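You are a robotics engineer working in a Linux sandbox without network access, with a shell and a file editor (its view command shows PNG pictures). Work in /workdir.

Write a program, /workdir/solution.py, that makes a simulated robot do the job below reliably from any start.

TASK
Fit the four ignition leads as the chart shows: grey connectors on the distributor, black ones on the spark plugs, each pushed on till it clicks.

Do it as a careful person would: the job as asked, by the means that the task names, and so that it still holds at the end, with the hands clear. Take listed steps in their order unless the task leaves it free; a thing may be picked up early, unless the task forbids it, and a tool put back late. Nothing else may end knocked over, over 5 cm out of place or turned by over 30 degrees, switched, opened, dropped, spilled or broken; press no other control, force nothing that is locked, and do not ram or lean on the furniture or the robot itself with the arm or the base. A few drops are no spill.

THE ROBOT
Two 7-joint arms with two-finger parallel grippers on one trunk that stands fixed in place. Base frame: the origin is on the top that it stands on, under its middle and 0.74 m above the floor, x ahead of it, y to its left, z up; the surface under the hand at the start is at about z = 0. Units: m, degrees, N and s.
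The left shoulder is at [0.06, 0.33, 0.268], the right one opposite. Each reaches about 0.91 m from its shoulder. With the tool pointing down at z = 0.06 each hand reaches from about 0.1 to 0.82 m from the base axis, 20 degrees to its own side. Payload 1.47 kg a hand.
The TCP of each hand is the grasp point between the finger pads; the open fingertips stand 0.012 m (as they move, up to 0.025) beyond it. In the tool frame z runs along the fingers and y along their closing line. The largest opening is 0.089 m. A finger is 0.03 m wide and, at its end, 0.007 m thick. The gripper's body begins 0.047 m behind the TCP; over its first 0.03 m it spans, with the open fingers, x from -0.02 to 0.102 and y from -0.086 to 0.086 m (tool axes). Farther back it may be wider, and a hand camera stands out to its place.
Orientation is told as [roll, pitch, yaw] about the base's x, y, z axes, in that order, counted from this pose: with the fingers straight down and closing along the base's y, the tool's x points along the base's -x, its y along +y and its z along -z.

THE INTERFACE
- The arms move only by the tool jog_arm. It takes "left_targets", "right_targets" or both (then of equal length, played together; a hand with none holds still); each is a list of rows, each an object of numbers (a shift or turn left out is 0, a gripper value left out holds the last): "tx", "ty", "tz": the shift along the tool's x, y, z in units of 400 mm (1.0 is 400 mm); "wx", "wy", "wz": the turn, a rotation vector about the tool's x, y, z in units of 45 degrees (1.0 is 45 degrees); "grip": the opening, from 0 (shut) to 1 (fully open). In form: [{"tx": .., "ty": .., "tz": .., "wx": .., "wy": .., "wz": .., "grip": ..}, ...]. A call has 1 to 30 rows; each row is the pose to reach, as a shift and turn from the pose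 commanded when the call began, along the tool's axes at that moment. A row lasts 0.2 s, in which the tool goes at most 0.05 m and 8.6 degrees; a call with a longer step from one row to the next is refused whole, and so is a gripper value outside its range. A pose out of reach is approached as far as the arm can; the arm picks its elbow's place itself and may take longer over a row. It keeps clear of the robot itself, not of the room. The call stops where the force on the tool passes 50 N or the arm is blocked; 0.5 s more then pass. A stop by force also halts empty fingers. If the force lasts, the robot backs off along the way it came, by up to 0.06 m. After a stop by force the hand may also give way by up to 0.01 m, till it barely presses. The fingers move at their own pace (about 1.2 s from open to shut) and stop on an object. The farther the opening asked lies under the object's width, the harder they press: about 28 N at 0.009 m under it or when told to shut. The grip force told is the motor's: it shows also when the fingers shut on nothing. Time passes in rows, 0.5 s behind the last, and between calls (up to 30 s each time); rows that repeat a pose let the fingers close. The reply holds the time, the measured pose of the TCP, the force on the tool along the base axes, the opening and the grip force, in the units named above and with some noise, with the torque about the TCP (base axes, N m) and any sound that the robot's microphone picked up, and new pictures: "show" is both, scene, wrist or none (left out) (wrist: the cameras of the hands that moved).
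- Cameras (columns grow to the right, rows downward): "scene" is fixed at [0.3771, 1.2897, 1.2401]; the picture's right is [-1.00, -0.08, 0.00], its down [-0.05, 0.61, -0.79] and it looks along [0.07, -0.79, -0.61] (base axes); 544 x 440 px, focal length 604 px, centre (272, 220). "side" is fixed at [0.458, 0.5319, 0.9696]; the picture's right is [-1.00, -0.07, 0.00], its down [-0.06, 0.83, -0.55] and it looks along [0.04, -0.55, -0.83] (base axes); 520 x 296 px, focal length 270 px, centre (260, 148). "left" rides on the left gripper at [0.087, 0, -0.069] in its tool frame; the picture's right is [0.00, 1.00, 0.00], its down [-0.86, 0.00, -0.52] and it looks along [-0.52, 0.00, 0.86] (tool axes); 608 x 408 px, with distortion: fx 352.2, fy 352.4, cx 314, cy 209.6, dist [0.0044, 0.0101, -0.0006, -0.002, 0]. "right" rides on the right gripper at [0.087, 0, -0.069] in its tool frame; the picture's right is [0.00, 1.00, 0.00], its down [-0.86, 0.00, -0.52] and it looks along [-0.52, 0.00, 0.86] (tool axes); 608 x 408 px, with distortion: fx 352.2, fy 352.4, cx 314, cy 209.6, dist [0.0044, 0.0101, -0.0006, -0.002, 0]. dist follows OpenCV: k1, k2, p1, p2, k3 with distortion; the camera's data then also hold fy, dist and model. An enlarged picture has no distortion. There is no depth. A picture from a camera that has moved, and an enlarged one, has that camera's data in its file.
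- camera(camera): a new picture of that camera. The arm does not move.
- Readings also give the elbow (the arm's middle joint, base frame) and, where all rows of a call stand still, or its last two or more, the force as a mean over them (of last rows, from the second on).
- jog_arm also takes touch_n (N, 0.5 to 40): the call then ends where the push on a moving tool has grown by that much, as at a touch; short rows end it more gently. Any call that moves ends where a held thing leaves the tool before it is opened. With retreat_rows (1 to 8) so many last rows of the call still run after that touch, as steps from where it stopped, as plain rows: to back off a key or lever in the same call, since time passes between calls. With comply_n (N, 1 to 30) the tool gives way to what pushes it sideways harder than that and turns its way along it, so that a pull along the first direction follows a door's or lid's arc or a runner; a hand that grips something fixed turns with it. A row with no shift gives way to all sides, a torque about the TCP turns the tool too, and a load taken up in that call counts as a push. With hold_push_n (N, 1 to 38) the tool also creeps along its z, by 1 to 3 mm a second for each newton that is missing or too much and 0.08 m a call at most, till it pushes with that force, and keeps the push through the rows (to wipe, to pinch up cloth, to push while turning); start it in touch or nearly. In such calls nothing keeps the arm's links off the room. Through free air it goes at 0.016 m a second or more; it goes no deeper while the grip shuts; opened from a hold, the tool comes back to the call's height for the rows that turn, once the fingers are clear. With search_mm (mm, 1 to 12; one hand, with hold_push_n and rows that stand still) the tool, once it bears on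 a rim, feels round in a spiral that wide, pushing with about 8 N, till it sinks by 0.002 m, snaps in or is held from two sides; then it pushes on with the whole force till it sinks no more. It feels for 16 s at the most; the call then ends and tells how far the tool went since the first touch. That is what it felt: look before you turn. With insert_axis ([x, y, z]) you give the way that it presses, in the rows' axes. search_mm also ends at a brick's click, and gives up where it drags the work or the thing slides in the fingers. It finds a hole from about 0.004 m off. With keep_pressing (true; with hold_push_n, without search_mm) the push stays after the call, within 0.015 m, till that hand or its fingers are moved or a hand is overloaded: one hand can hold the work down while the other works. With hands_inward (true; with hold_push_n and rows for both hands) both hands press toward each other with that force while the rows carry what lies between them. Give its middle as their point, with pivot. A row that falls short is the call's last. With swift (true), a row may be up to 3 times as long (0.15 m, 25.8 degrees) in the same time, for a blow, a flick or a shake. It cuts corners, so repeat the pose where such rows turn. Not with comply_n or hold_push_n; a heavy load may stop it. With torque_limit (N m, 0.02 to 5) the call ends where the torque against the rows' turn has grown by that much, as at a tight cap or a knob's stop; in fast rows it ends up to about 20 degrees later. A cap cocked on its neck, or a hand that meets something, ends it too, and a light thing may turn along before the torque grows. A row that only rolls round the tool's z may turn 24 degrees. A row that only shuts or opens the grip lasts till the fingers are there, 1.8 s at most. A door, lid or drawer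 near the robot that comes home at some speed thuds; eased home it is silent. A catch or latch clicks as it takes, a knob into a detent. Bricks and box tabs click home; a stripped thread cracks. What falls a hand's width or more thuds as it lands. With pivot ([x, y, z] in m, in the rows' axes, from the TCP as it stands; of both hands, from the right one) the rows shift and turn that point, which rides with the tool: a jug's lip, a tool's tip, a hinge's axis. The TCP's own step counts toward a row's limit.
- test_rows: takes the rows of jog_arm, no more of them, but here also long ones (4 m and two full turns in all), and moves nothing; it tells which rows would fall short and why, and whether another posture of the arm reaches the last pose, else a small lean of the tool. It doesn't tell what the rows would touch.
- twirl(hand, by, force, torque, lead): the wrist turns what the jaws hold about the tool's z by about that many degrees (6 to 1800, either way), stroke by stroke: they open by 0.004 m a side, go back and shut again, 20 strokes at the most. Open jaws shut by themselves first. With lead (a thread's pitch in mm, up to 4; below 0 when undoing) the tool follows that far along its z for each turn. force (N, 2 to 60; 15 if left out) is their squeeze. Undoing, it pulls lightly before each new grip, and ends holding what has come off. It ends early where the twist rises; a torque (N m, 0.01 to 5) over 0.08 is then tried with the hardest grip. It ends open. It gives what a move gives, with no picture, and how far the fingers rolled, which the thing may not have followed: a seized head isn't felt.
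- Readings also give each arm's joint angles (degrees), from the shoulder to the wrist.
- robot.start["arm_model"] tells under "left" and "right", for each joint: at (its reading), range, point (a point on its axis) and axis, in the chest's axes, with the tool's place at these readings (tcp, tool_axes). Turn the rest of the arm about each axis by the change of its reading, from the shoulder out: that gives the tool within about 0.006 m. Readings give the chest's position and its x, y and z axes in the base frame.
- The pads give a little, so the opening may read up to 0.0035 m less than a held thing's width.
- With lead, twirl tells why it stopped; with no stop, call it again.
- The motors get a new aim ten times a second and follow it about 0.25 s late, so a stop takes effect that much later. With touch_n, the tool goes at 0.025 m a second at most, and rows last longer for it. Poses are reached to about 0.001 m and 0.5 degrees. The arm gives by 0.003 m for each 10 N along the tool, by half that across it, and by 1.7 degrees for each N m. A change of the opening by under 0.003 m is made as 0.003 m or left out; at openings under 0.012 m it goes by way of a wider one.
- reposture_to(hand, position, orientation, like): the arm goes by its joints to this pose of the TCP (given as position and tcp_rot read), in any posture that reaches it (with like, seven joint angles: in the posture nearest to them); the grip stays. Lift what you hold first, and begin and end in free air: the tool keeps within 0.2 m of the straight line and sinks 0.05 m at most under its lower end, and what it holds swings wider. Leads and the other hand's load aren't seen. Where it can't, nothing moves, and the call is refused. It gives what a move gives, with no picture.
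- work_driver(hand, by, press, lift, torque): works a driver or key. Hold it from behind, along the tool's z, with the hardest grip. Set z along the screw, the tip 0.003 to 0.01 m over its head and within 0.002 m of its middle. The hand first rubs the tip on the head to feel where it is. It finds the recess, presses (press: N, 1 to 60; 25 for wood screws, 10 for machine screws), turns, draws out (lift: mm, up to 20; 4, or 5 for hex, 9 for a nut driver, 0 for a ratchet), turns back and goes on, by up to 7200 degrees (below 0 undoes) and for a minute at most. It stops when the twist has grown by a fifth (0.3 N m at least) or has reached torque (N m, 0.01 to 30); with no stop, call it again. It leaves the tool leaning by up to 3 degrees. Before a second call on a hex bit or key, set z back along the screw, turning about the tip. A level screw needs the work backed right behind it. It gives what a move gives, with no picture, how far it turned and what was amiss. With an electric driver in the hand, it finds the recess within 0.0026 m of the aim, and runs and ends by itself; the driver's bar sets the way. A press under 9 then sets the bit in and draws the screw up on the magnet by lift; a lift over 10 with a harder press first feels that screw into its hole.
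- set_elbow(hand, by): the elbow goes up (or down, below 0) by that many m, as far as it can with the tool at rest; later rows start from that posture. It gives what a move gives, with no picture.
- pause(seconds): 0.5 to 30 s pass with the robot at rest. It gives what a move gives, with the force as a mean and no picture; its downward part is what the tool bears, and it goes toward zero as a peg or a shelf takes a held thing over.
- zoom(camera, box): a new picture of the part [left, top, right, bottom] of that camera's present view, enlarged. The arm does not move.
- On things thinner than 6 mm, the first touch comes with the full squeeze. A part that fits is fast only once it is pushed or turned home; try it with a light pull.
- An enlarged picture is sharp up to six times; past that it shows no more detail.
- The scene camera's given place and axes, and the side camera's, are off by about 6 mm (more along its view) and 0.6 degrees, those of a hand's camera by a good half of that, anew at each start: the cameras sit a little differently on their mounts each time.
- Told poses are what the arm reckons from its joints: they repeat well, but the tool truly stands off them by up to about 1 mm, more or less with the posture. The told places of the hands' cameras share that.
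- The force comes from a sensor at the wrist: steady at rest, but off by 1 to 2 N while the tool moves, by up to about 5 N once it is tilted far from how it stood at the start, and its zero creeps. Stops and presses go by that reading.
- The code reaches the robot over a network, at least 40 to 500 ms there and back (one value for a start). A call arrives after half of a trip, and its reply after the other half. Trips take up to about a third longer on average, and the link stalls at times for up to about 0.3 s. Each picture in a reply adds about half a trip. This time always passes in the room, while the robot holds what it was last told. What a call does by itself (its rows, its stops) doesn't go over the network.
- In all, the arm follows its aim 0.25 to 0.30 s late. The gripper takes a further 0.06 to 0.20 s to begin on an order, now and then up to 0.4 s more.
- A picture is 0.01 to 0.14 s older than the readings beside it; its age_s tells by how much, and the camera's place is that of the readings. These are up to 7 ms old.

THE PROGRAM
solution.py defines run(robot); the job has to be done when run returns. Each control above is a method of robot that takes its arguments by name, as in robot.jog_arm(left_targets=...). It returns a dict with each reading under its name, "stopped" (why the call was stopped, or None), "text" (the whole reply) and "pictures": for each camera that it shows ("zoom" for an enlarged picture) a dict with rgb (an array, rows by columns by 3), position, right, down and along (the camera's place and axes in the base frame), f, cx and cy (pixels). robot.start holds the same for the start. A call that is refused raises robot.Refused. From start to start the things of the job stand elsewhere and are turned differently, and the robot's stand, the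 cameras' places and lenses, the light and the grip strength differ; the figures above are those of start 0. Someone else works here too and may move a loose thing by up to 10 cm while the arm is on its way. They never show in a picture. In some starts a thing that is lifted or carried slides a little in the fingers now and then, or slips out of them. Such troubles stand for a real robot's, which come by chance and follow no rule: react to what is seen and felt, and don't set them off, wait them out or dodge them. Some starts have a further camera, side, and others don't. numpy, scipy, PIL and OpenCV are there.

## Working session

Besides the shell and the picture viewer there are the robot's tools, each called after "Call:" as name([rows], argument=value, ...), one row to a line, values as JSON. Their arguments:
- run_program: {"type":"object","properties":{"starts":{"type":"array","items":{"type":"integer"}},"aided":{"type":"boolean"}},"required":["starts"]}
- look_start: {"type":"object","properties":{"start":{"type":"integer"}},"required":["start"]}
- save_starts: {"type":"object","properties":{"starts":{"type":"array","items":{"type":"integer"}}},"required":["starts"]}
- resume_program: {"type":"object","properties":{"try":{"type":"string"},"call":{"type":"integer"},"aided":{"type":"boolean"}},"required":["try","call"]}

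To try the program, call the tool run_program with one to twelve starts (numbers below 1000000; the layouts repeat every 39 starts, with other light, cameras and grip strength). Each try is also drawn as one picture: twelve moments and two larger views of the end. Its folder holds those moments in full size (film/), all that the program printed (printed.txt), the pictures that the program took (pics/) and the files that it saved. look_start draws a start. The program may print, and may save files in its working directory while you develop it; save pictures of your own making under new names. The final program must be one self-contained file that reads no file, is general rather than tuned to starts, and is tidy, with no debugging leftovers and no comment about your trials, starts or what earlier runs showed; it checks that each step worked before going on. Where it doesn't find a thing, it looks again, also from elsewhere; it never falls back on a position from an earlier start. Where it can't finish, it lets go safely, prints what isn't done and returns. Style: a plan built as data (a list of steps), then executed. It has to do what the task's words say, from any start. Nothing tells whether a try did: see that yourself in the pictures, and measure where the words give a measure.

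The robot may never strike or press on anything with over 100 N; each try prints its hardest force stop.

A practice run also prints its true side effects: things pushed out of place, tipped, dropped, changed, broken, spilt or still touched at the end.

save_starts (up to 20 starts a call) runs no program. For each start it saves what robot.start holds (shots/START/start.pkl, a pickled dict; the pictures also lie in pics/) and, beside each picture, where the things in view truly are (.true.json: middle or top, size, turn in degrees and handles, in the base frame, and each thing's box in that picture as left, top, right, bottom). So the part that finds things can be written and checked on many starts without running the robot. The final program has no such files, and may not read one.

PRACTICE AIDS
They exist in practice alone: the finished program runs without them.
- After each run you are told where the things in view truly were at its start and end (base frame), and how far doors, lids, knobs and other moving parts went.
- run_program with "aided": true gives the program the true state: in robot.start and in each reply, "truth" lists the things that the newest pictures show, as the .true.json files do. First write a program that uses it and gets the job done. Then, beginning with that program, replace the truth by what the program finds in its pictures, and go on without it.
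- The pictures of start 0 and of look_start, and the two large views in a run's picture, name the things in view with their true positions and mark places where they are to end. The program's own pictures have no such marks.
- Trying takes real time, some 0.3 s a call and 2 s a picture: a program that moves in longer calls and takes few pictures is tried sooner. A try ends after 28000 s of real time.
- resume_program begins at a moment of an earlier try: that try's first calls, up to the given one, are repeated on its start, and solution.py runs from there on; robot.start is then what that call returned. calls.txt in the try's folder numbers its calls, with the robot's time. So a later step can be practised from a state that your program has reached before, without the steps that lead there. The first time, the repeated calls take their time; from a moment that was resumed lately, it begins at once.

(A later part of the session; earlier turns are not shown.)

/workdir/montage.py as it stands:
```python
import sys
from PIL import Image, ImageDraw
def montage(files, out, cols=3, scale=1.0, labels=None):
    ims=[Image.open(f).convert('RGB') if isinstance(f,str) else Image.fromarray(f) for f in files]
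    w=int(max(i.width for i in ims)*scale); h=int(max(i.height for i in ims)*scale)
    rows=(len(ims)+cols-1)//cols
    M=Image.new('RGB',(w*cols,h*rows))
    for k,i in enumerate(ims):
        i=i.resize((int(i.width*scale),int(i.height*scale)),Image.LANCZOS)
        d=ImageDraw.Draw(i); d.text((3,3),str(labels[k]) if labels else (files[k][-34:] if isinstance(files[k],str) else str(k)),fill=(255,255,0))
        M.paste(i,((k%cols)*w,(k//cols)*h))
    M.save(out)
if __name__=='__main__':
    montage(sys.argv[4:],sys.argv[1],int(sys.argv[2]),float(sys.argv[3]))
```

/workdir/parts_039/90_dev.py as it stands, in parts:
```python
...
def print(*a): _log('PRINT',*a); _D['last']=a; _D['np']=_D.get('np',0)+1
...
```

```bash
cd /workdir && python t36.py runs/043_* ; python t35.py runs/043_* 2>&1 | tail -40; cat t36.py; cat t35.py; grep -c "slipped" runs/0{38,39,41,42,43}_*/printed.txt | grep -v ":0"; cat runs/0{38,39,41,42,43}_*/printed.txt | grep -v "All four" | sed 's/[0-9]/N/g' | sort | uniq -c
```

```text
043_start415 Rp083(0.23,0.34,0.12) Rp119(0.57,0.01,0.11) Rp221(0.70,-0.19,0.12) Rp258(0.55,0.03,0.14) Rp342(0.83,-0.31,0.15) Rp407(0.60,-0.02,0.12) Lp577(0.15,0.02,0.15) Rp635(0.58,0.01,0.15)
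043_start417 Rp080(0.29,0.21,0.12) Rp117(0.60,-0.03,0.12) Rp200(0.23,0.04,0.14) Rp262(0.59,-0.00,0.13) Rp351(0.75,-0.26,0.12) Rp386(0.64,-0.05,0.13) Rp471(0.80,-0.33,0.15)
043_start418 Rp069(0.27,0.10,0.12) Rp106(0.64,0.01,0.11) Rp189(0.44,0.11,0.12) Rp222(0.62,0.03,0.14) Rp323(0.79,-0.15,0.15) Rp387(0.67,-0.01,0.13) Rp509(0.81,-0.35,0.15)
043_start419 Rp069(0.37,0.23,0.12) Rp106(0.61,0.04,0.11) Rp188(0.19,0.18,0.12) Rp221(0.59,0.06,0.13) Rp313(0.75,-0.16,0.12) Rp349(0.64,0.02,0.13) Rp460(0.81,-0.19,0.15)
043_start420 Rp080(0.27,0.23,0.12) Rp117(0.61,0.04,0.11) Rp227(0.75,-0.19,0.12) Rp263(0.58,0.06,0.15) Rp315(0.59,0.07,0.13) Rp397(0.81,-0.23,0.15) Rp482(0.64,0.02,0.13) Lp657(0.22,0.03,0.15) Rp715(0.61,0.05,0.15)
043_start423 Rp070(0.26,0.03,0.12) Rp108(0.50,-0.30,0.12) Rp194(0.48,-0.08,0.12) Rp226(0.51,-0.27,0.13) Rp318(0.49,-0.71,0.12) Rp354(0.51,-0.34,0.14) Rp434(0.30,-0.68,0.12) Rp468(0.51,-0.30,0.17)
043_start424 Rp070(0.36,0.24,0.12) Rp107(0.61,0.05,0.11) Rp189(0.25,0.08,0.12) Rp221(0.59,0.07,0.13) Rp309(0.74,-0.24,0.12) Rp345(0.64,0.02,0.14) Rp517(0.80,-0.33,0.15) Rp573(0.37,0.17,0.15)
043_start425 Rp069(0.43,0.18,0.12) Rp106(0.65,0.01,0.11) Rp189(0.22,0.10,0.12) Rp222(0.62,0.03,0.14) Rp348(0.81,-0.29,0.15) Rp412(0.68,-0.01,0.13) Rp524(0.81,-0.38,0.15) Rp586(0.65,0.01,0.16)
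043_start427 Rp078(0.21,0.15,0.12) Rp114(0.57,0.01,0.11) Rp212(0.75,-0.18,0.12) Rp248(0.55,0.02,0.14) Rp328(0.80,-0.41,0.15) Rp392(0.60,-0.02,0.13) Lp560(0.24,0.06,0.15)
import glob,json,sys,numpy as np
from PIL import Image
from montage import montage
ims=[];labs=[]
for d in sys.argv[1:]:
    fs=sorted(glob.glob(d+'/pics/*_right.png'),key=lambda f:int(f.split('/')[-1].split('_')[0]))
    f=fs[-1]
    for g in fs[::-1]:
        J=json.load(open(g[:-3]+'json'))
        if abs(J['along'][2]+.707)<.02 and min(abs(np.degrees(np.arctan2(-J['along'][1],-J['along'][0]))-h) for h in(0,45))<3: f=g; break
    ims.append(np.array(Image.open(f).convert('RGB'))[0:300,60:560]); labs.append(f[9:])
montage(ims,'v/ends.png',3,0.8,labs)
import glob,json,numpy as np,sys
for d in sorted(sys.argv[1:]):
    seq=''
    for f in sorted(glob.glob(d+'/pics/*.json'),key=lambda f:int(f.split('/')[-1].split('_')[0])):
        n,c=f.split('/')[-1][:-5].split('_')[:2]
        if c not in('left','right') or 'true' in f: continue
        J=json.load(open(f)); J=J.get('camera',J) if isinstance(J.get('camera'),dict) else J
        p,a=np.array(J['position']),np.array(J['along'])
        k='H' if a[2]>-0.62 and p[2]>.15 else 'p' if p[2]<0.2 else '.'
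        seq+=f"{k}" if k=='.' else f" {c[0].upper()}{k}{n}({p[0]:.2f},{p[1]:.2f},{p[2]:.2f}) "
    print(d[5:],' '.join(x for x in seq.split() if 'p' in x))
runs/038_start312/printed.txt:3
runs/038_start322/printed.txt:1
runs/038_start343/printed.txt:2
runs/038_start344/printed.txt:1
runs/039_start316/printed.txt:2
runs/041_start397/printed.txt:1
runs/041_start402/printed.txt:1
runs/042_start403/printed.txt:4
runs/042_start407/printed.txt:1
runs/042_start411/printed.txt:1
runs/043_start420/printed.txt:2
runs/043_start427/printed.txt:1
      8 grey connector on tower N: the black connector slipped out of the left hand
      1 grey connector on tower N: the grey connector has shifted in the fingers
     12 grey connector on tower N: the grey connector slipped out of the right hand
```

View /workdir/v/ends.png

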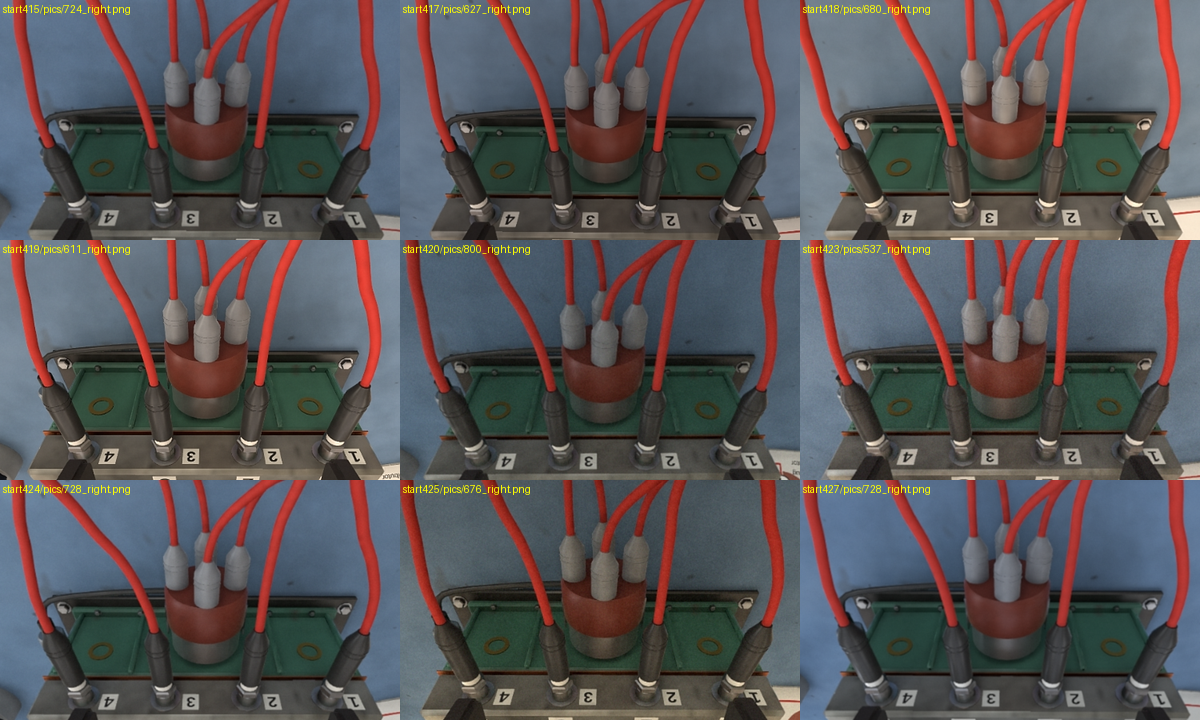

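```bash
cd /workdir && grep -n -i "thud" runs/0{38,39,41,42,43}_*/calls.txt runs/0{38,39,41,42,43}_*/printed.txt | head; ls runs/043_start424; sed -n 455,535p runs/043_start424/calls.txt | cut -c1-170; cmp solution.py solution_039.py && echo same
```

```text
calls.txt
film
film.png
pics
printed.txt
solution.py
455 833.7 s camera
456 835.9 s jog_arm
457 836.1 s camera
458 837.3 s test_rows
459 839.0 s jog_arm
460 839.9 s jog_arm
461 845.8 s jog_arm
462 847.9 s jog_arm
463 851.2 s jog_arm
464 851.4 s camera
465 856.4 s jog_arm
466 857.9 s jog_arm
467 863.4 s jog_arm
468 872.5 s jog_arm
469 874.9 s jog_arm
470 876.1 s reposture_to
471 880.8 s jog_arm
472 882.9 s reposture_to
473 886.2 s jog_arm
474 887.4 s reposture_to
475 901.4 s jog_arm
476 902.9 s jog_arm
477 905.4 s jog_arm
478 906.7 s jog_arm
479 908.8 s jog_arm
480 911.9 s reposture_to
481 913.8 s jog_arm
482 914.0 s camera
483 916.0 s jog_arm
484 916.2 s camera
485 918.4 s jog_arm
486 918.6 s camera
487 920.1 s jog_arm
488 922.7 s reposture_to
489 923.8 s jog_arm
490 924.0 s camera
491 926.0 s jog_arm
492 926.2 s camera
493 928.4 s jog_arm
494 928.6 s camera
495 939.1 s jog_arm
496 941.0 s reposture_to
497 942.2 s jog_arm
498 942.4 s camera
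499 944.4 s jog_arm
500 944.6 s camera
501 946.8 s jog_arm
502 946.9 s camera
503 953.0 s jog_arm
504 954.5 s reposture_to
505 955.6 s jog_arm
506 955.8 s camera
507 957.8 s jog_arm
508 958.0 s camera
509 960.3 s jog_arm
510 960.5 s camera
511 964.4 s test_rows
512 966.4 s jog_arm
513 967.3 s jog_arm
514 969.8 s reposture_to
515 971.7 s jog_arm
516 975.0 s jog_arm
517 975.2 s camera
518 980.2 s jog_arm
519 981.8 s jog_arm
520 987.3 s jog_arm
521 995.1 s jog_arm
522 997.2 s jog_arm
523 998.7 s reposture_to
524 1000.6 s jog_arm
525 1001.7 s reposture_to
526 1003.2 s jog_arm
527 1004.4 s reposture_to
528 1006.4 s reposture_to
529 1007.5 s jog_arm
530 1010.1 s reposture_to
531 1011.2 s jog_arm
532 1012.5 s jog_arm
533 1016.9 s jog_arm
534 1017.0 s camera
535 1019.8 s jog_arm
same
```

View /workdir/runs/043_start424/film.png

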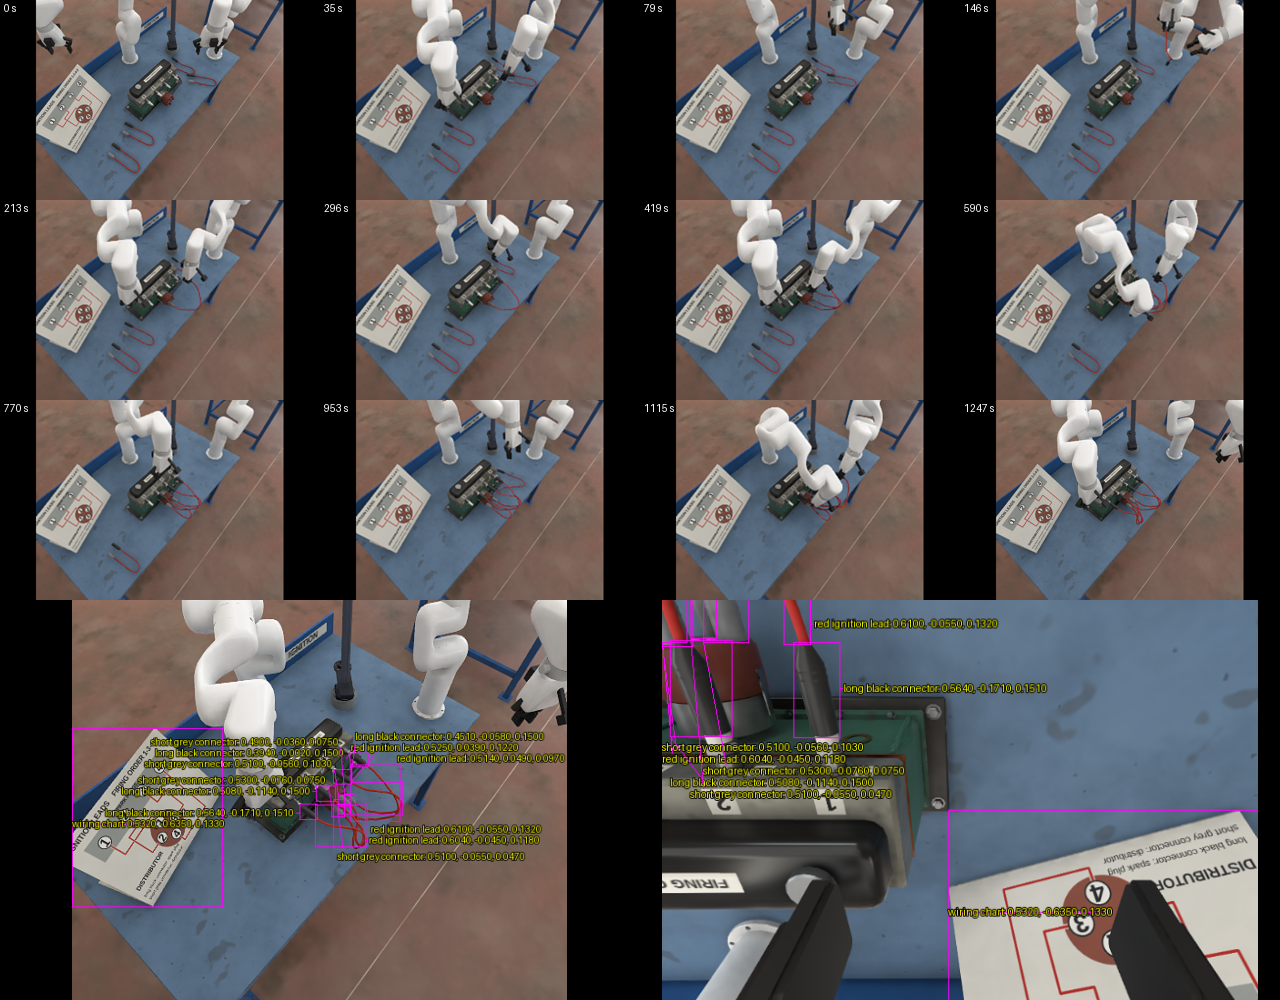

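View /workdir/runs/043_start420/film.png

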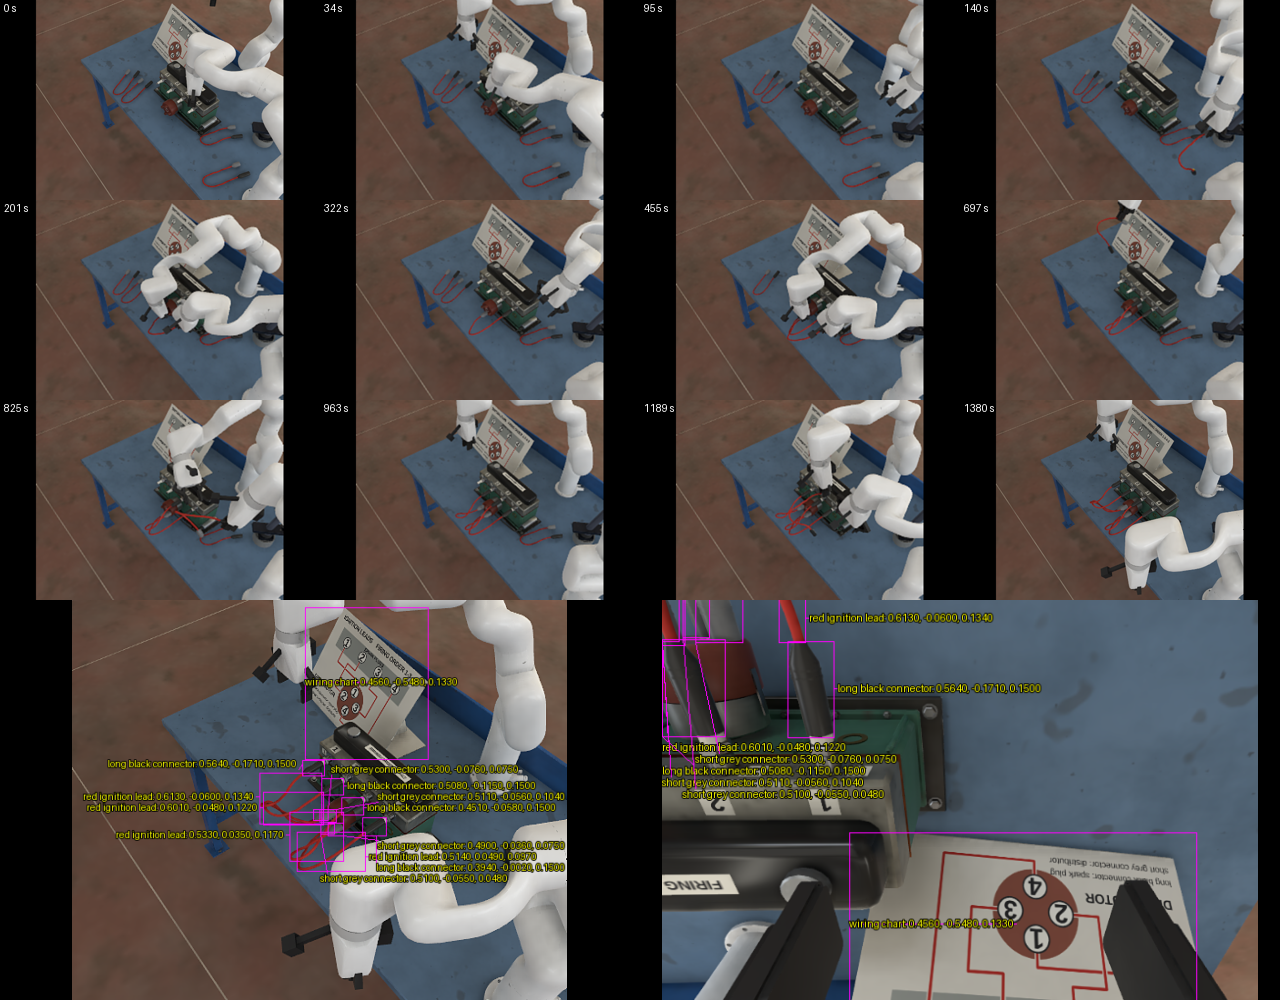

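```bash
cd /workdir && sed -n 1040,1335p solution.py
```

```text
                pictures.append(self.look(hand))
            hanging = [connector for connector in self.loose(pictures[::-1], spot, 0.15, HANGING_SCORES[KINDS[hand]])
                       if connector.centre[2] > 0.09 and connector.kind is KINDS[hand]]
            if hanging:
                break
        if len(hanging) != 1:
            self.lay_down()
            raise Trouble(f"{len(hanging)} {KINDS[hand].name}s were seen hanging")
        return hanging[0]

    def take(self, hand):
        """Takes this hand's connector while the lead hangs from the other hand."""
        holder, side = OTHER[hand], -10 + 80 * SIDES[hand]
        spot = self.rough(0.04, 0.29, 0.22 if hand == "left" else 0.25)
        self.park(hand, wide=True)
        droop = 0.076 * level(-10) + 0.05 * SIDES[hand] * level(80) - 0.183 * UP  # from the held end to the free one
        self.bring_over(holder, spot - droop, pitched(-10, 20))
        self.park(hand)
        self.rig.grip(hand, 0.05)
        connector = self.see_hanging(hand, spot, side)
        if np.linalg.norm(connector.centre - spot) > 0.04:
            before = self.rig.aim[holder][0]
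            self.rig.shift(holder, spot - connector.centre, step=0.005, settle=10)
            connector = self.see_hanging(hand, connector.centre + self.rig.aim[holder][0] - before, side)
        for swing in (0, -20, 20, -40, 40):
            towards = level(side + swing) + 0.3 * UP
            pose = grip_pose(connector, 0, towards)
            clear = is_clear(self.rough, [pose, drawn_back(pose, 0.06)], 0.05)
            if clear and self.rig.reaches(hand, drawn_back(pose, 0.1), pose):
                break
        else:
            raise Trouble("the hanging connector is out of reach")
        self.go(hand, drawn_back(pose, 0.1), drawn_back(pose, 0.05), step=0.025, settle=2)
        try:
            connector = self.confirm(connector, self.look(hand))
            self.go(hand, grip_pose(connector, 0, towards), step=0.012)
            self.close_on(hand, connector, FULL_OPENING)
        except Trouble:
            self.rig.go(hand, drawn_back(pose, 0.14), step=0.02, touch_n=6)
            raise
        self.swing_out(hand)

    def upright(self):
        """The poses of both hands when they hold a lead between them beside the engine."""
        engine = self.rough
        return {"right": self.carry("right", engine(-0.01, 0.12, 0.32), pitched(engine.heading - 15, 15), 10),
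                "left": self.carry("left", engine(0.03, 0.28, 0.3), engine.n, -15)}

    def swing_out(self, taker):
        """Goes half way to the upright poses, by a way that keeps the taking hand's wrist off its shoulder."""
        poses = {hand: part_way(self.rig.aim[hand], end, 0.5) for hand, end in self.upright().items()}
        poses[taker] = self.carry(taker, poses[taker][0] + 0.03 * level(0), pitched(-10, 15), -45 * SIDES[taker])
        self.rig.move({hand: [pose] for hand, pose in poses.items()}, step=0.015, swing=4)
        self.check_holds()

    def side_by_side(self):
        """Turns both hands upright, from farther ahead if an arm comes too near the trunk."""
        for _ in range(3):
            routes = {hand: [pose] for hand, pose in self.upright().items()}
            arrived = self.rig.move(routes, step=0.015, swing=4, settle=2)
            self.check_holds()
            if arrived:
                return
            ahead = {hand: [(place + 0.03 * level(0), axes)] for hand, (place, axes) in self.rig.aim.items()}
            self.move(ahead, step=0.015)
        raise Trouble("the hands could not be turned upright")

    def holds_well(self, hand, leeway=1.0):
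        """Looks whether a connector sits in the fingers fit to be pushed on, within this share of the limits."""
        if self.holds[hand].kind is CABLE:
            return False
        now = find_held(self.look(hand), self.held(hand), self.rig.pose(hand)[1][:, 1])
        if now is None:
            return False
        self.note_hold(hand, now)
        hold, grip = self.holds[hand], GRIPS[now.kind]
        tilt = np.degrees(np.arctan2(-hold.axis[2], hold.axis[0]))
        misses = np.array([hold.centre[2] - np.mean(grip.depths), hold.centre[0] + grip.along, tilt - grip.tilt])
        return bool(np.all(np.abs(misses) < leeway * np.array([np.ptp(grip.depths) / 2, 0.008, 12])))

    def hold_both_ends(self):
        """Ends with the grey connector of a lead in the right hand and its black one in the left."""
        for _ in range(10):
            if not self.holds:
                self.pick()
            elif len(self.holds) == 1:
                self.take(OTHER[next(iter(self.holds))])
            else:
                self.side_by_side()
                poor = next((hand for hand in self.holds if not self.holds_well(hand, 0.9)), None)
                if not poor:
                    return
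                self.let_go(poor, FULL_OPENING)
        raise Trouble("the lead could not be taken by both connectors")

    # ---- pushing a connector on

    def seat(self, kind, number, hand="right", gap=None):
        """A connector as it sits on its tower or plug, or with its mouth this far before the tip."""
        engine, gap = self.engines[hand], -SEATED[kind] if gap is None else gap
        return Connector(kind, engine(TIPS[kind][number] + (kind.half + gap) * N), engine.n, 1)

    def facing(self, hand, number, gap, aside=(0, 0), pitch=0):
        """The tool pose that holds the hand's connector this far before its tip, and aside by (u, z)."""
        engine, kind = self.engines[hand], self.holds[hand].kind
        centre = self.seat(kind, number, hand, gap).centre + engine.axes @ (0, *aside)
        return self.carry(hand, centre, pitched(engine.heading, pitch), self.rolls[hand, kind, number])

    def push(self, hand, number, patient):
        """Pushes the held connector on from where it is, and notes it as fitted if it is on.

        The hand gives way sideways, and wiggles the connector where it catches on its way to the catch.
        """
        kind, engine = self.holds[hand].kind, self.engines[hand]
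        place, wanted = self.rig.aim[hand]
        unloaded, axes, drift, to_go = self.rig.force(hand), wanted, np.zeros(3), 1
        clicks, pushing, sideways, caught = self.rig.clicks, 0, np.zeros(3), False
        for _ in range(50):
            drift = (drift + 0.00015 * sideways) * (pushing > 2)
            place = place - engine.n * (0.003 if pushing < 12 else 0.002) + 0.0003 * sideways + drift
            wiggle = [(place + 0.002 * way, axes) for way in (engine.u, UP, -engine.u, -UP) for _ in range(2 * caught)]
            self.rig.go(hand, *wiggle, (place, axes), settle=2)
            if self.rig.clicks > clicks:
                break
            stopped = self.rig.reply["stopped"]
            self.check_holds()
            force, (here, lean) = self.rig.force(hand) - unloaded, self.rig.pose(hand)
            pushing, sideways = force @ engine.n, force - force @ engine.n * engine.n
            before, to_go = to_go, (self.held(hand).centre - self.seat(kind, number, hand).centre) @ engine.n
            caught = bool(pushing > 4 and to_go > max(0.0085, before - 0.001))
            if stopped or pushing > 42 or (here - place) @ engine.n > 0.025:
                if kind is BLACK and to_go < 0.0095:
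                    self.fitted[kind, number] = False
                break
            if to_go < -0.01 or pushing > 20 and to_go > 0.0105 and not patient:
                break
            axes = Rotation.from_rotvec(0.7 * turn_between(lean, wanted), degrees=True).as_matrix() @ axes
        self.rig.go(hand, self.rig.pose(hand))
        if self.rig.clicks > clicks:
            self.fitted[kind, number] = True
        return (kind, number) in self.fitted

    def withdraw(self, hand, number, on):
        """Leaves the tower or plug: without the connector if it is on, else with it."""
        if on or hand not in self.holds or self.holds[hand].kind is CABLE:
            self.let_go(hand, 0.028)
        else:
            self.rig.go(hand, self.facing(hand, number, 0.016), step=0.004)
        self.rig.go(hand, at_least(self.rig.aim[hand], 0.22), step=0.02, touch_n=6)

    def plug_in(self, hand, number):
        """Pushes the held connector onto its tower or plug, and lets go."""
        name, on = self.holds[hand].kind.name, False
        try:
            for trial, aside in enumerate(ASIDES):
                self.go(hand, self.facing(hand, number, 0.014), step=0.01, settle=1)
                if not self.holds_well(hand):
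                    raise Trouble(f"the {name} has shifted in the fingers")
                self.go(hand, *(self.facing(hand, number, gap, aside) for gap in (0.012, 0.005)), step=0.01, settle=2)
                if on := self.push(hand, number, patient=trial in (1, 6, 7)):
                    return
            raise Trouble(f"the {name} did not go on")
        finally:
            self.withdraw(hand, number, on)

    def regrip(self, kind, number):
        """Grips with the right hand a connector that sits on the engine; False if it is not there."""
        self.park("left")
        connector = self.sight(kind, [number])[number]
        if connector:
            pose, opening = grip_pose(connector, self.rolls["right", kind, number]), 0.03 if kind is GREY else 0.038
            self.rig.grip("right", opening)
            self.travel("right", at_least(drawn_back(pose, 0.04), 0.21))
            self.go("right", drawn_back(pose, 0.04), pose, step=0.01, settle=2, touch_n=8)
            self.close_on("right", connector, opening)
        return bool(connector)

    def press_home(self, kind, number):
        """Finishes a push with the right arm, which is the stiffer one along the plugs."""
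        if not self.regrip(kind, number):
            del self.fitted[kind, number]
            raise Trouble(f"the {kind.name} has come off")
        try:
            self.push("right", number, patient=True)
        finally:
            self.withdraw("right", number, True)
            self.park("right")
        if not self.fitted[kind, number]:
            connector = self.sight(kind, [number])[number]
            if not connector or self.standing_out(connector, number) > STANDING_OUT[kind] / 2:
                raise Trouble(f"the {kind.name} did not click")
            self.fitted[kind, number] = True

    def unplug_grey(self, number):
        """Pulls a grey connector off again, so that its lead can be taken up anew."""
        if "left" in self.holds:
            self.go("left", self.waiting(number), step=0.015)
        if self.regrip(GREY, number):
            self.withdraw("right", number, False)
        del self.fitted[GREY, number]

    def waiting(self, number, rise=0.0):
        """Where the left hand holds the black connector while the grey one goes on."""
        return self.carry("left", self.rough(0.06, TOWERS[number][1] + 0.18, 0.22 + rise), self.rough.n, -20)

    def fit_grey(self, number):
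        if self.attempt % 4 == 3:
            self.lay_down()
        self.hold_both_ends()
        above = self.facing("right", number, 0.02, (0, 0.21 - TOWERS[number][2]), 10)
        self.move({"right": [above, self.facing("right", number, 0.022)],
                   "left": [self.waiting(number, 0.03), self.waiting(number)]}, step=0.015)
        self.plug_in("right", number)
        self.park("right")

    def fit_black(self, number):
        if (BLACK, number) not in self.fitted:
            if (GREY, number) in self.fitted and not ("left" in self.holds and self.holds_well("left")):
                self.unplug_grey(number)
            if (GREY, number) not in self.fitted:
                self.fit_grey(number)
            while (self.rolls["left", BLACK, number] > -36
                   and not self.rig.reaches("left", self.facing("left", number, 0.026))):
                self.rolls["left", BLACK, number] -= 2
            self.go("left", self.facing("left", number, 0.022, (0.012, 0.04), 5), step=0.015)
            self.plug_in("left", number)
        if not self.fitted[BLACK, number]:
            self.press_home(BLACK, number)
        self.tried.clear()

    # ---- checking

    def sight(self, kind, numbers):
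        """Looks at these towers or plugs: the connector that sits on each, or None."""
        seen = dict.fromkeys(numbers)
        for picture in self.views("right", view_poses(self.engines["right"], CHECKS)):
            for number in numbers:
                match = find_seated(picture, self.seat(kind, number), SEATED[kind])
                if match.score > (seen[number].score if seen[number] else 0.45):
                    seen[number] = match
            if all(connector and connector.score > 0.7 for connector in seen.values()):
                break
        return seen

    def standing_out(self, connector, number):
        return (connector.centre - self.seat(connector.kind, number).centre) @ connector.axis

    def check(self, kind):
        """Looks whether all four connectors of a kind still sit home, and pushes home any that stands out."""
        self.park("left")
        self.rig.grip("right", FULL_OPENING)
        seen = self.sight(kind, list(TIPS[kind]))
        self.park("right")
        for number, connector in seen.items():
            if connector is None:
                raise Trouble(f"{kind.name} {number} is not seen in its place")
            if self.standing_out(connector, number) > STANDING_OUT[kind]:
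                self.fitted[kind, number] = False
                self.press_home(kind, number)

    def stand_clear(self):
        """Puts down what the hands hold, unless its other end is fitted, and takes them out of the way."""
        if len(self.fitted) % 2 == 0:
            with suppress(Trouble, self.robot.Refused):
                self.lay_down()
        for hand in OTHER if self.rough else ():
            with suppress(self.robot.Refused):
                if hand in self.holds:
                    self.let_go(hand, 0.045)
                self.park(hand)


# The lowest tower comes first, so that no fitted lead is in the fingers' way.
PLAN = [("find the engine", Job.find_engine, ()),
        ("grey connector on tower 4", Job.fit_grey, (4,)), ("black connector on plug 4", Job.fit_black, (4,)),
        ("grey connector on tower 3", Job.fit_grey, (3,)), ("black connector on plug 3", Job.fit_black, (3,)),
        ("grey connector on tower 2", Job.fit_grey, (2,)), ("black connector on plug 2", Job.fit_black, (2,)),
        ("grey connector on tower 1", Job.fit_grey, (1,)), ("black connector on plug 1", Job.fit_black, (1,)),
        ("check the grey connectors", Job.check, (GREY,)), ("check the black connectors", Job.check, (BLACK,))]
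ATTEMPTS = 10


def run(robot):
    job = Job(robot)
    for index, (name, action, arguments) in enumerate(PLAN):
        for job.attempt in range(ATTEMPTS):
            try:
                action(job, *arguments)
                break
            except (Trouble, robot.Refused) as trouble:
                print(f"{name}: {trouble}")
        else:
            job.stand_clear()
            print("Not done:", "; ".join(step[0] for step in PLAN[index:]))
            return
    print("All four leads are fitted.")
```

```bash
cd /workdir && grep -n "def pick\|def lay_down\|lay_down()" solution.py && sed -n "$(grep -n 'def lay_down' solution.py | cut -d: -f1),+26p" solution.py && sed -n "$(grep -n 'def pick(' solution.py | cut -d: -f1),+48p" solution.py
```

```text
971:    def pick(self):
988:            self.lay_down()
1019:    def lay_down(self):
1046:            self.lay_down()
1247:            self.lay_down()
1304:                self.lay_down()
    def lay_down(self):
        """Puts what the hands hold on the bench beside the engine."""
        if len(self.holds) == 2:
            self.let_go("left", FULL_OPENING)
        for hand in list(self.holds):
            self.park(OTHER[hand], wide=True)
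            self.bring_over(hand, self.rough(-0.04, 0.29, 0.33), self.rough.n)
            self.rig.go(hand, self.carry(hand, self.rough(-0.04, 0.29, 0.16), self.rough.n, 20 * SIDES[hand]),
                        self.carry(hand, self.rough(-0.13, 0.3, 0.025), self.rough.n), step=0.02, touch_n=5)
            self.let_go(hand, 0.06)

    # ---- taking the other end in the air

    def see_hanging(self, hand, spot, side):
        """Finds this hand's connector round a spot in the air; lays the lead down unless just that one hangs there."""
        for rise, distance in ((0.03, 0.14), (0.1, 0.17), (-0.04, 0.17)):
            pictures = []
            for swing in (25, -25, 0):
                axes = tool_axes(pitched(side + swing + 180, 70), 0, 10, level(side + swing))
                self.rig.go(hand, drawn_back((spot + rise * UP, axes), distance), settle=2)
                self.check_holds()
                pictures.append(self.look(hand))
            hanging = [connector for connector in self.loose(pictures[::-1], spot, 0.15, HANGING_SCORES[KINDS[hand]])
                       if connector.centre[2] > 0.09 and connector.kind is KINDS[hand]]
            if hanging:
                break
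        if len(hanging) != 1:
    def pick(self):
        """Lifts a lead off the bench."""
        _, hand, spot, roll, opening, handy = self.choose_grasp()
        self.tried.append(spot.centre)
        self.rig.grip(hand, opening)
        near = drawn_back(grip_pose(spot, roll), 0.06)
        self.travel(hand, raised(near, 0.06))
        self.go(hand, near, step=0.02, settle=1, touch_n=8)
        spot = self.confirm(spot, self.look(hand))
        pose = grip_pose(spot, roll)
        self.rig.go(hand, drawn_back(pose, 0.02), pose, step=0.003, touch_n=5)
        if (spot.centre - self.rig.pose(hand)[0]) @ pose[1][:, 2] > DEEPEST + 0.002:
            self.rig.go(hand, near, step=0.01)
            raise Trouble("the fingers met something on their way down")
        self.close_on(hand, spot, opening)
        self.lift(hand, near, raised(near, 0.06))
        if not handy:
            self.lay_down()

    def lift(self, hand, *route):
        """Draws a lead up with care; one that is caught is put back."""
        start = self.rig.aim[hand]
        self.rig.go(hand, *route, step=0.015, touch_n=15)
        caught = self.rig.reply["stopped"]
        self.check_holds()
        if caught:
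            self.rig.go(hand, start, step=0.015, touch_n=15)
            self.let_go(hand, 0.045)
            raise Trouble("the lead is caught")

    def bring_over(self, hand, place, axis):
        """Takes a hanging lead to a place on the engine's left, high enough to pass over it."""
        engine = self.rough
        n, u, z = engine.local(self.held(hand).centre)
        route = []
        if u < -0.17:
            n, u, route = -0.1, -0.3, [(-0.15, -0.24, 0.43, engine.heading, 40), (-0.17, 0.15, 0.44, 20, 40)]
        elif u < 0.2:
            route = [(min(n, -0.02), u, 0.43, engine.heading, 40), (-0.05, 0.28, 0.43, 10, 30)]
        if z < 0.28:
            self.lift(hand, self.carry(hand, engine(n, u, 0.3), pitched(engine.heading, 30)))
        for centre, towards in [(engine(*stop[:3]), pitched(*stop[3:])) for stop in route] + [(place, axis)]:
            self.check_holds()
            pose = self.carry(hand, centre, towards)
            self.rig.go(hand, pose, step=0.02)
            self.check_holds()
            self.fly(hand, pose)

    def lay_down(self):
```

```bash
cd /workdir && python - <<'E'
import numpy as np
# true end positions (grey, black) per lead from the last run's reply
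R={415:[((.495,-.111,.075),(.472,-.15,.15)),((.455,-.071,.075),(.416,-.093,.15)),((.475,-.091,.104),(.529,-.207,.15)),((.475,-.091,.048),(.359,-.037,.15))],
417:[((.51,-.127,.103),(.564,-.242,.151)),((.53,-.146,.075),(.508,-.185,.15)),((.491,-.106,.076),(.451,-.129,.15)),((.51,-.126,.048),(.395,-.072,.151))],
418:[((.546,-.091,.103),(.6,-.206,.151)),((.565,-.111,.075),(.543,-.15,.15)),((.526,-.071,.076),(.487,-.093,.149)),((.545,-.091,.048),(.43,-.037,.151))],
419:[((.51,-.056,.103),(.564,-.171,.151)),((.53,-.076,.075),(.508,-.115,.15)),((.51,-.056,.047),(.394,-.002,.15)),((.49,-.036,.075),(.451,-.058,.15))],
420:[((.53,-.076,.075),(.508,-.115,.15)),((.49,-.036,.075),(.451,-.058,.15)),((.511,-.056,.104),(.564,-.171,.15)),((.51,-.055,.048),(.394,-.002,.15))],
423:[((.371,-.328,.075),(.328,-.34,.15)),((.371,-.301,.103),(.328,-.42,.15)),(None,(.328,-.26,.15)),((.371,-.3,.048),(.328,-.18,.15))],
424:[((.51,-.056,.103),(.564,-.171,.151)),((.53,-.076,.075),(.508,-.114,.15)),((.51,-.055,.047),(.394,-.002,.15)),((.49,-.036,.075),(.451,-.058,.15))],
425:[((.546,-.091,.103),(.599,-.206,.151)),((.565,-.111,.075),(.543,-.15,.15)),((.545,-.091,.047),(.43,-.037,.15)),((.526,-.071,.075),(.486,-.093,.15))],
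427:[((.495,-.111,.075),(.472,-.15,.15)),((.455,-.071,.075),(.416,-.093,.15)),((.475,-.091,.103),(.529,-.207,.15)),((.475,-.091,.048),(.359,-.037,.15))]}
T={1:(0,.103),3:(.028,.075),4:(0,.047),2:(-.028,.075)}
for s,L in R.items():
    h=0 if s==423 else np.pi/4; n=np.array([np.cos(h),np.sin(h),0]); u=np.array([-np.sin(h),np.cos(h),0])
    mid=np.mean([b for g,b in L],0); out=[]
    for g,b in L:
        p=int(round(((np.array(b)-mid)@u+.2)/.08))
        t=None if g is None else min(T,key=lambda k:np.hypot((np.array(g)-mid)@u-T[k][0],g[2]-T[k][1]))
        out.append(f"t{t}-p{p} black {1e3*(np.array(b)-mid)@n:+.1f} grey {'?' if g is None else format(1e3*(np.array(g)-mid)@n,'.1f')}")
    print(s,' | '.join(sorted(out)))
E
python -m pyflakes solution.py 2>/dev/null; python -c "import ast;ast.parse(open('/workdir/solution.py').read());print('ok')"; grep -n "open(\|truth\|imwrite\|\.save" solution.py; cmp solution.py runs/043_start427/solution.py && echo identical
```

```text
415 t1-p1 black -0.2 grey 43.7 | t2-p2 black -0.2 grey 43.7 | t3-p3 black +0.5 grey 43.7 | t4-p4 black -0.2 grey 43.7
417 t1-p1 black -0.4 grey 42.8 | t2-p2 black +0.4 grey 43.5 | t3-p3 black -0.4 grey 44.2 | t4-p4 black +0.4 grey 43.5
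418 t1-p1 black +0.4 grey 43.5 | t2-p2 black -0.4 grey 42.8 | t3-p3 black +0.4 grey 43.5 | t4-p4 black -0.4 grey 42.8
419 t1-p1 black +0.2 grey 43.3 | t2-p2 black +0.2 grey 43.3 | t3-p3 black +0.2 grey 43.3 | t4-p4 black -0.5 grey 43.3
420 t1-p1 black +0.2 grey 44.0 | t2-p2 black +0.2 grey 43.3 | t3-p3 black +0.2 grey 43.3 | t4-p4 black -0.5 grey 44.0
423 t1-p1 black +0.0 grey 43.0 | t2-p2 black +0.0 grey 43.0 | t4-p4 black +0.0 grey 43.0 | tNone-p3 black +0.0 grey ?
424 t1-p1 black -0.0 grey 43.1 | t2-p2 black +0.7 grey 43.1 | t3-p3 black -0.0 grey 43.1 | t4-p4 black -0.7 grey 43.8
425 t1-p1 black +0.0 grey 43.8 | t2-p2 black +0.0 grey 43.1 | t3-p3 black +0.0 grey 43.8 | t4-p4 black +0.0 grey 43.1
427 t1-p1 black -0.2 grey 43.7 | t2-p2 black -0.2 grey 43.7 | t3-p3 black +0.5 grey 43.7 | t4-p4 black -0.2 grey 43.7
ok
identical
```

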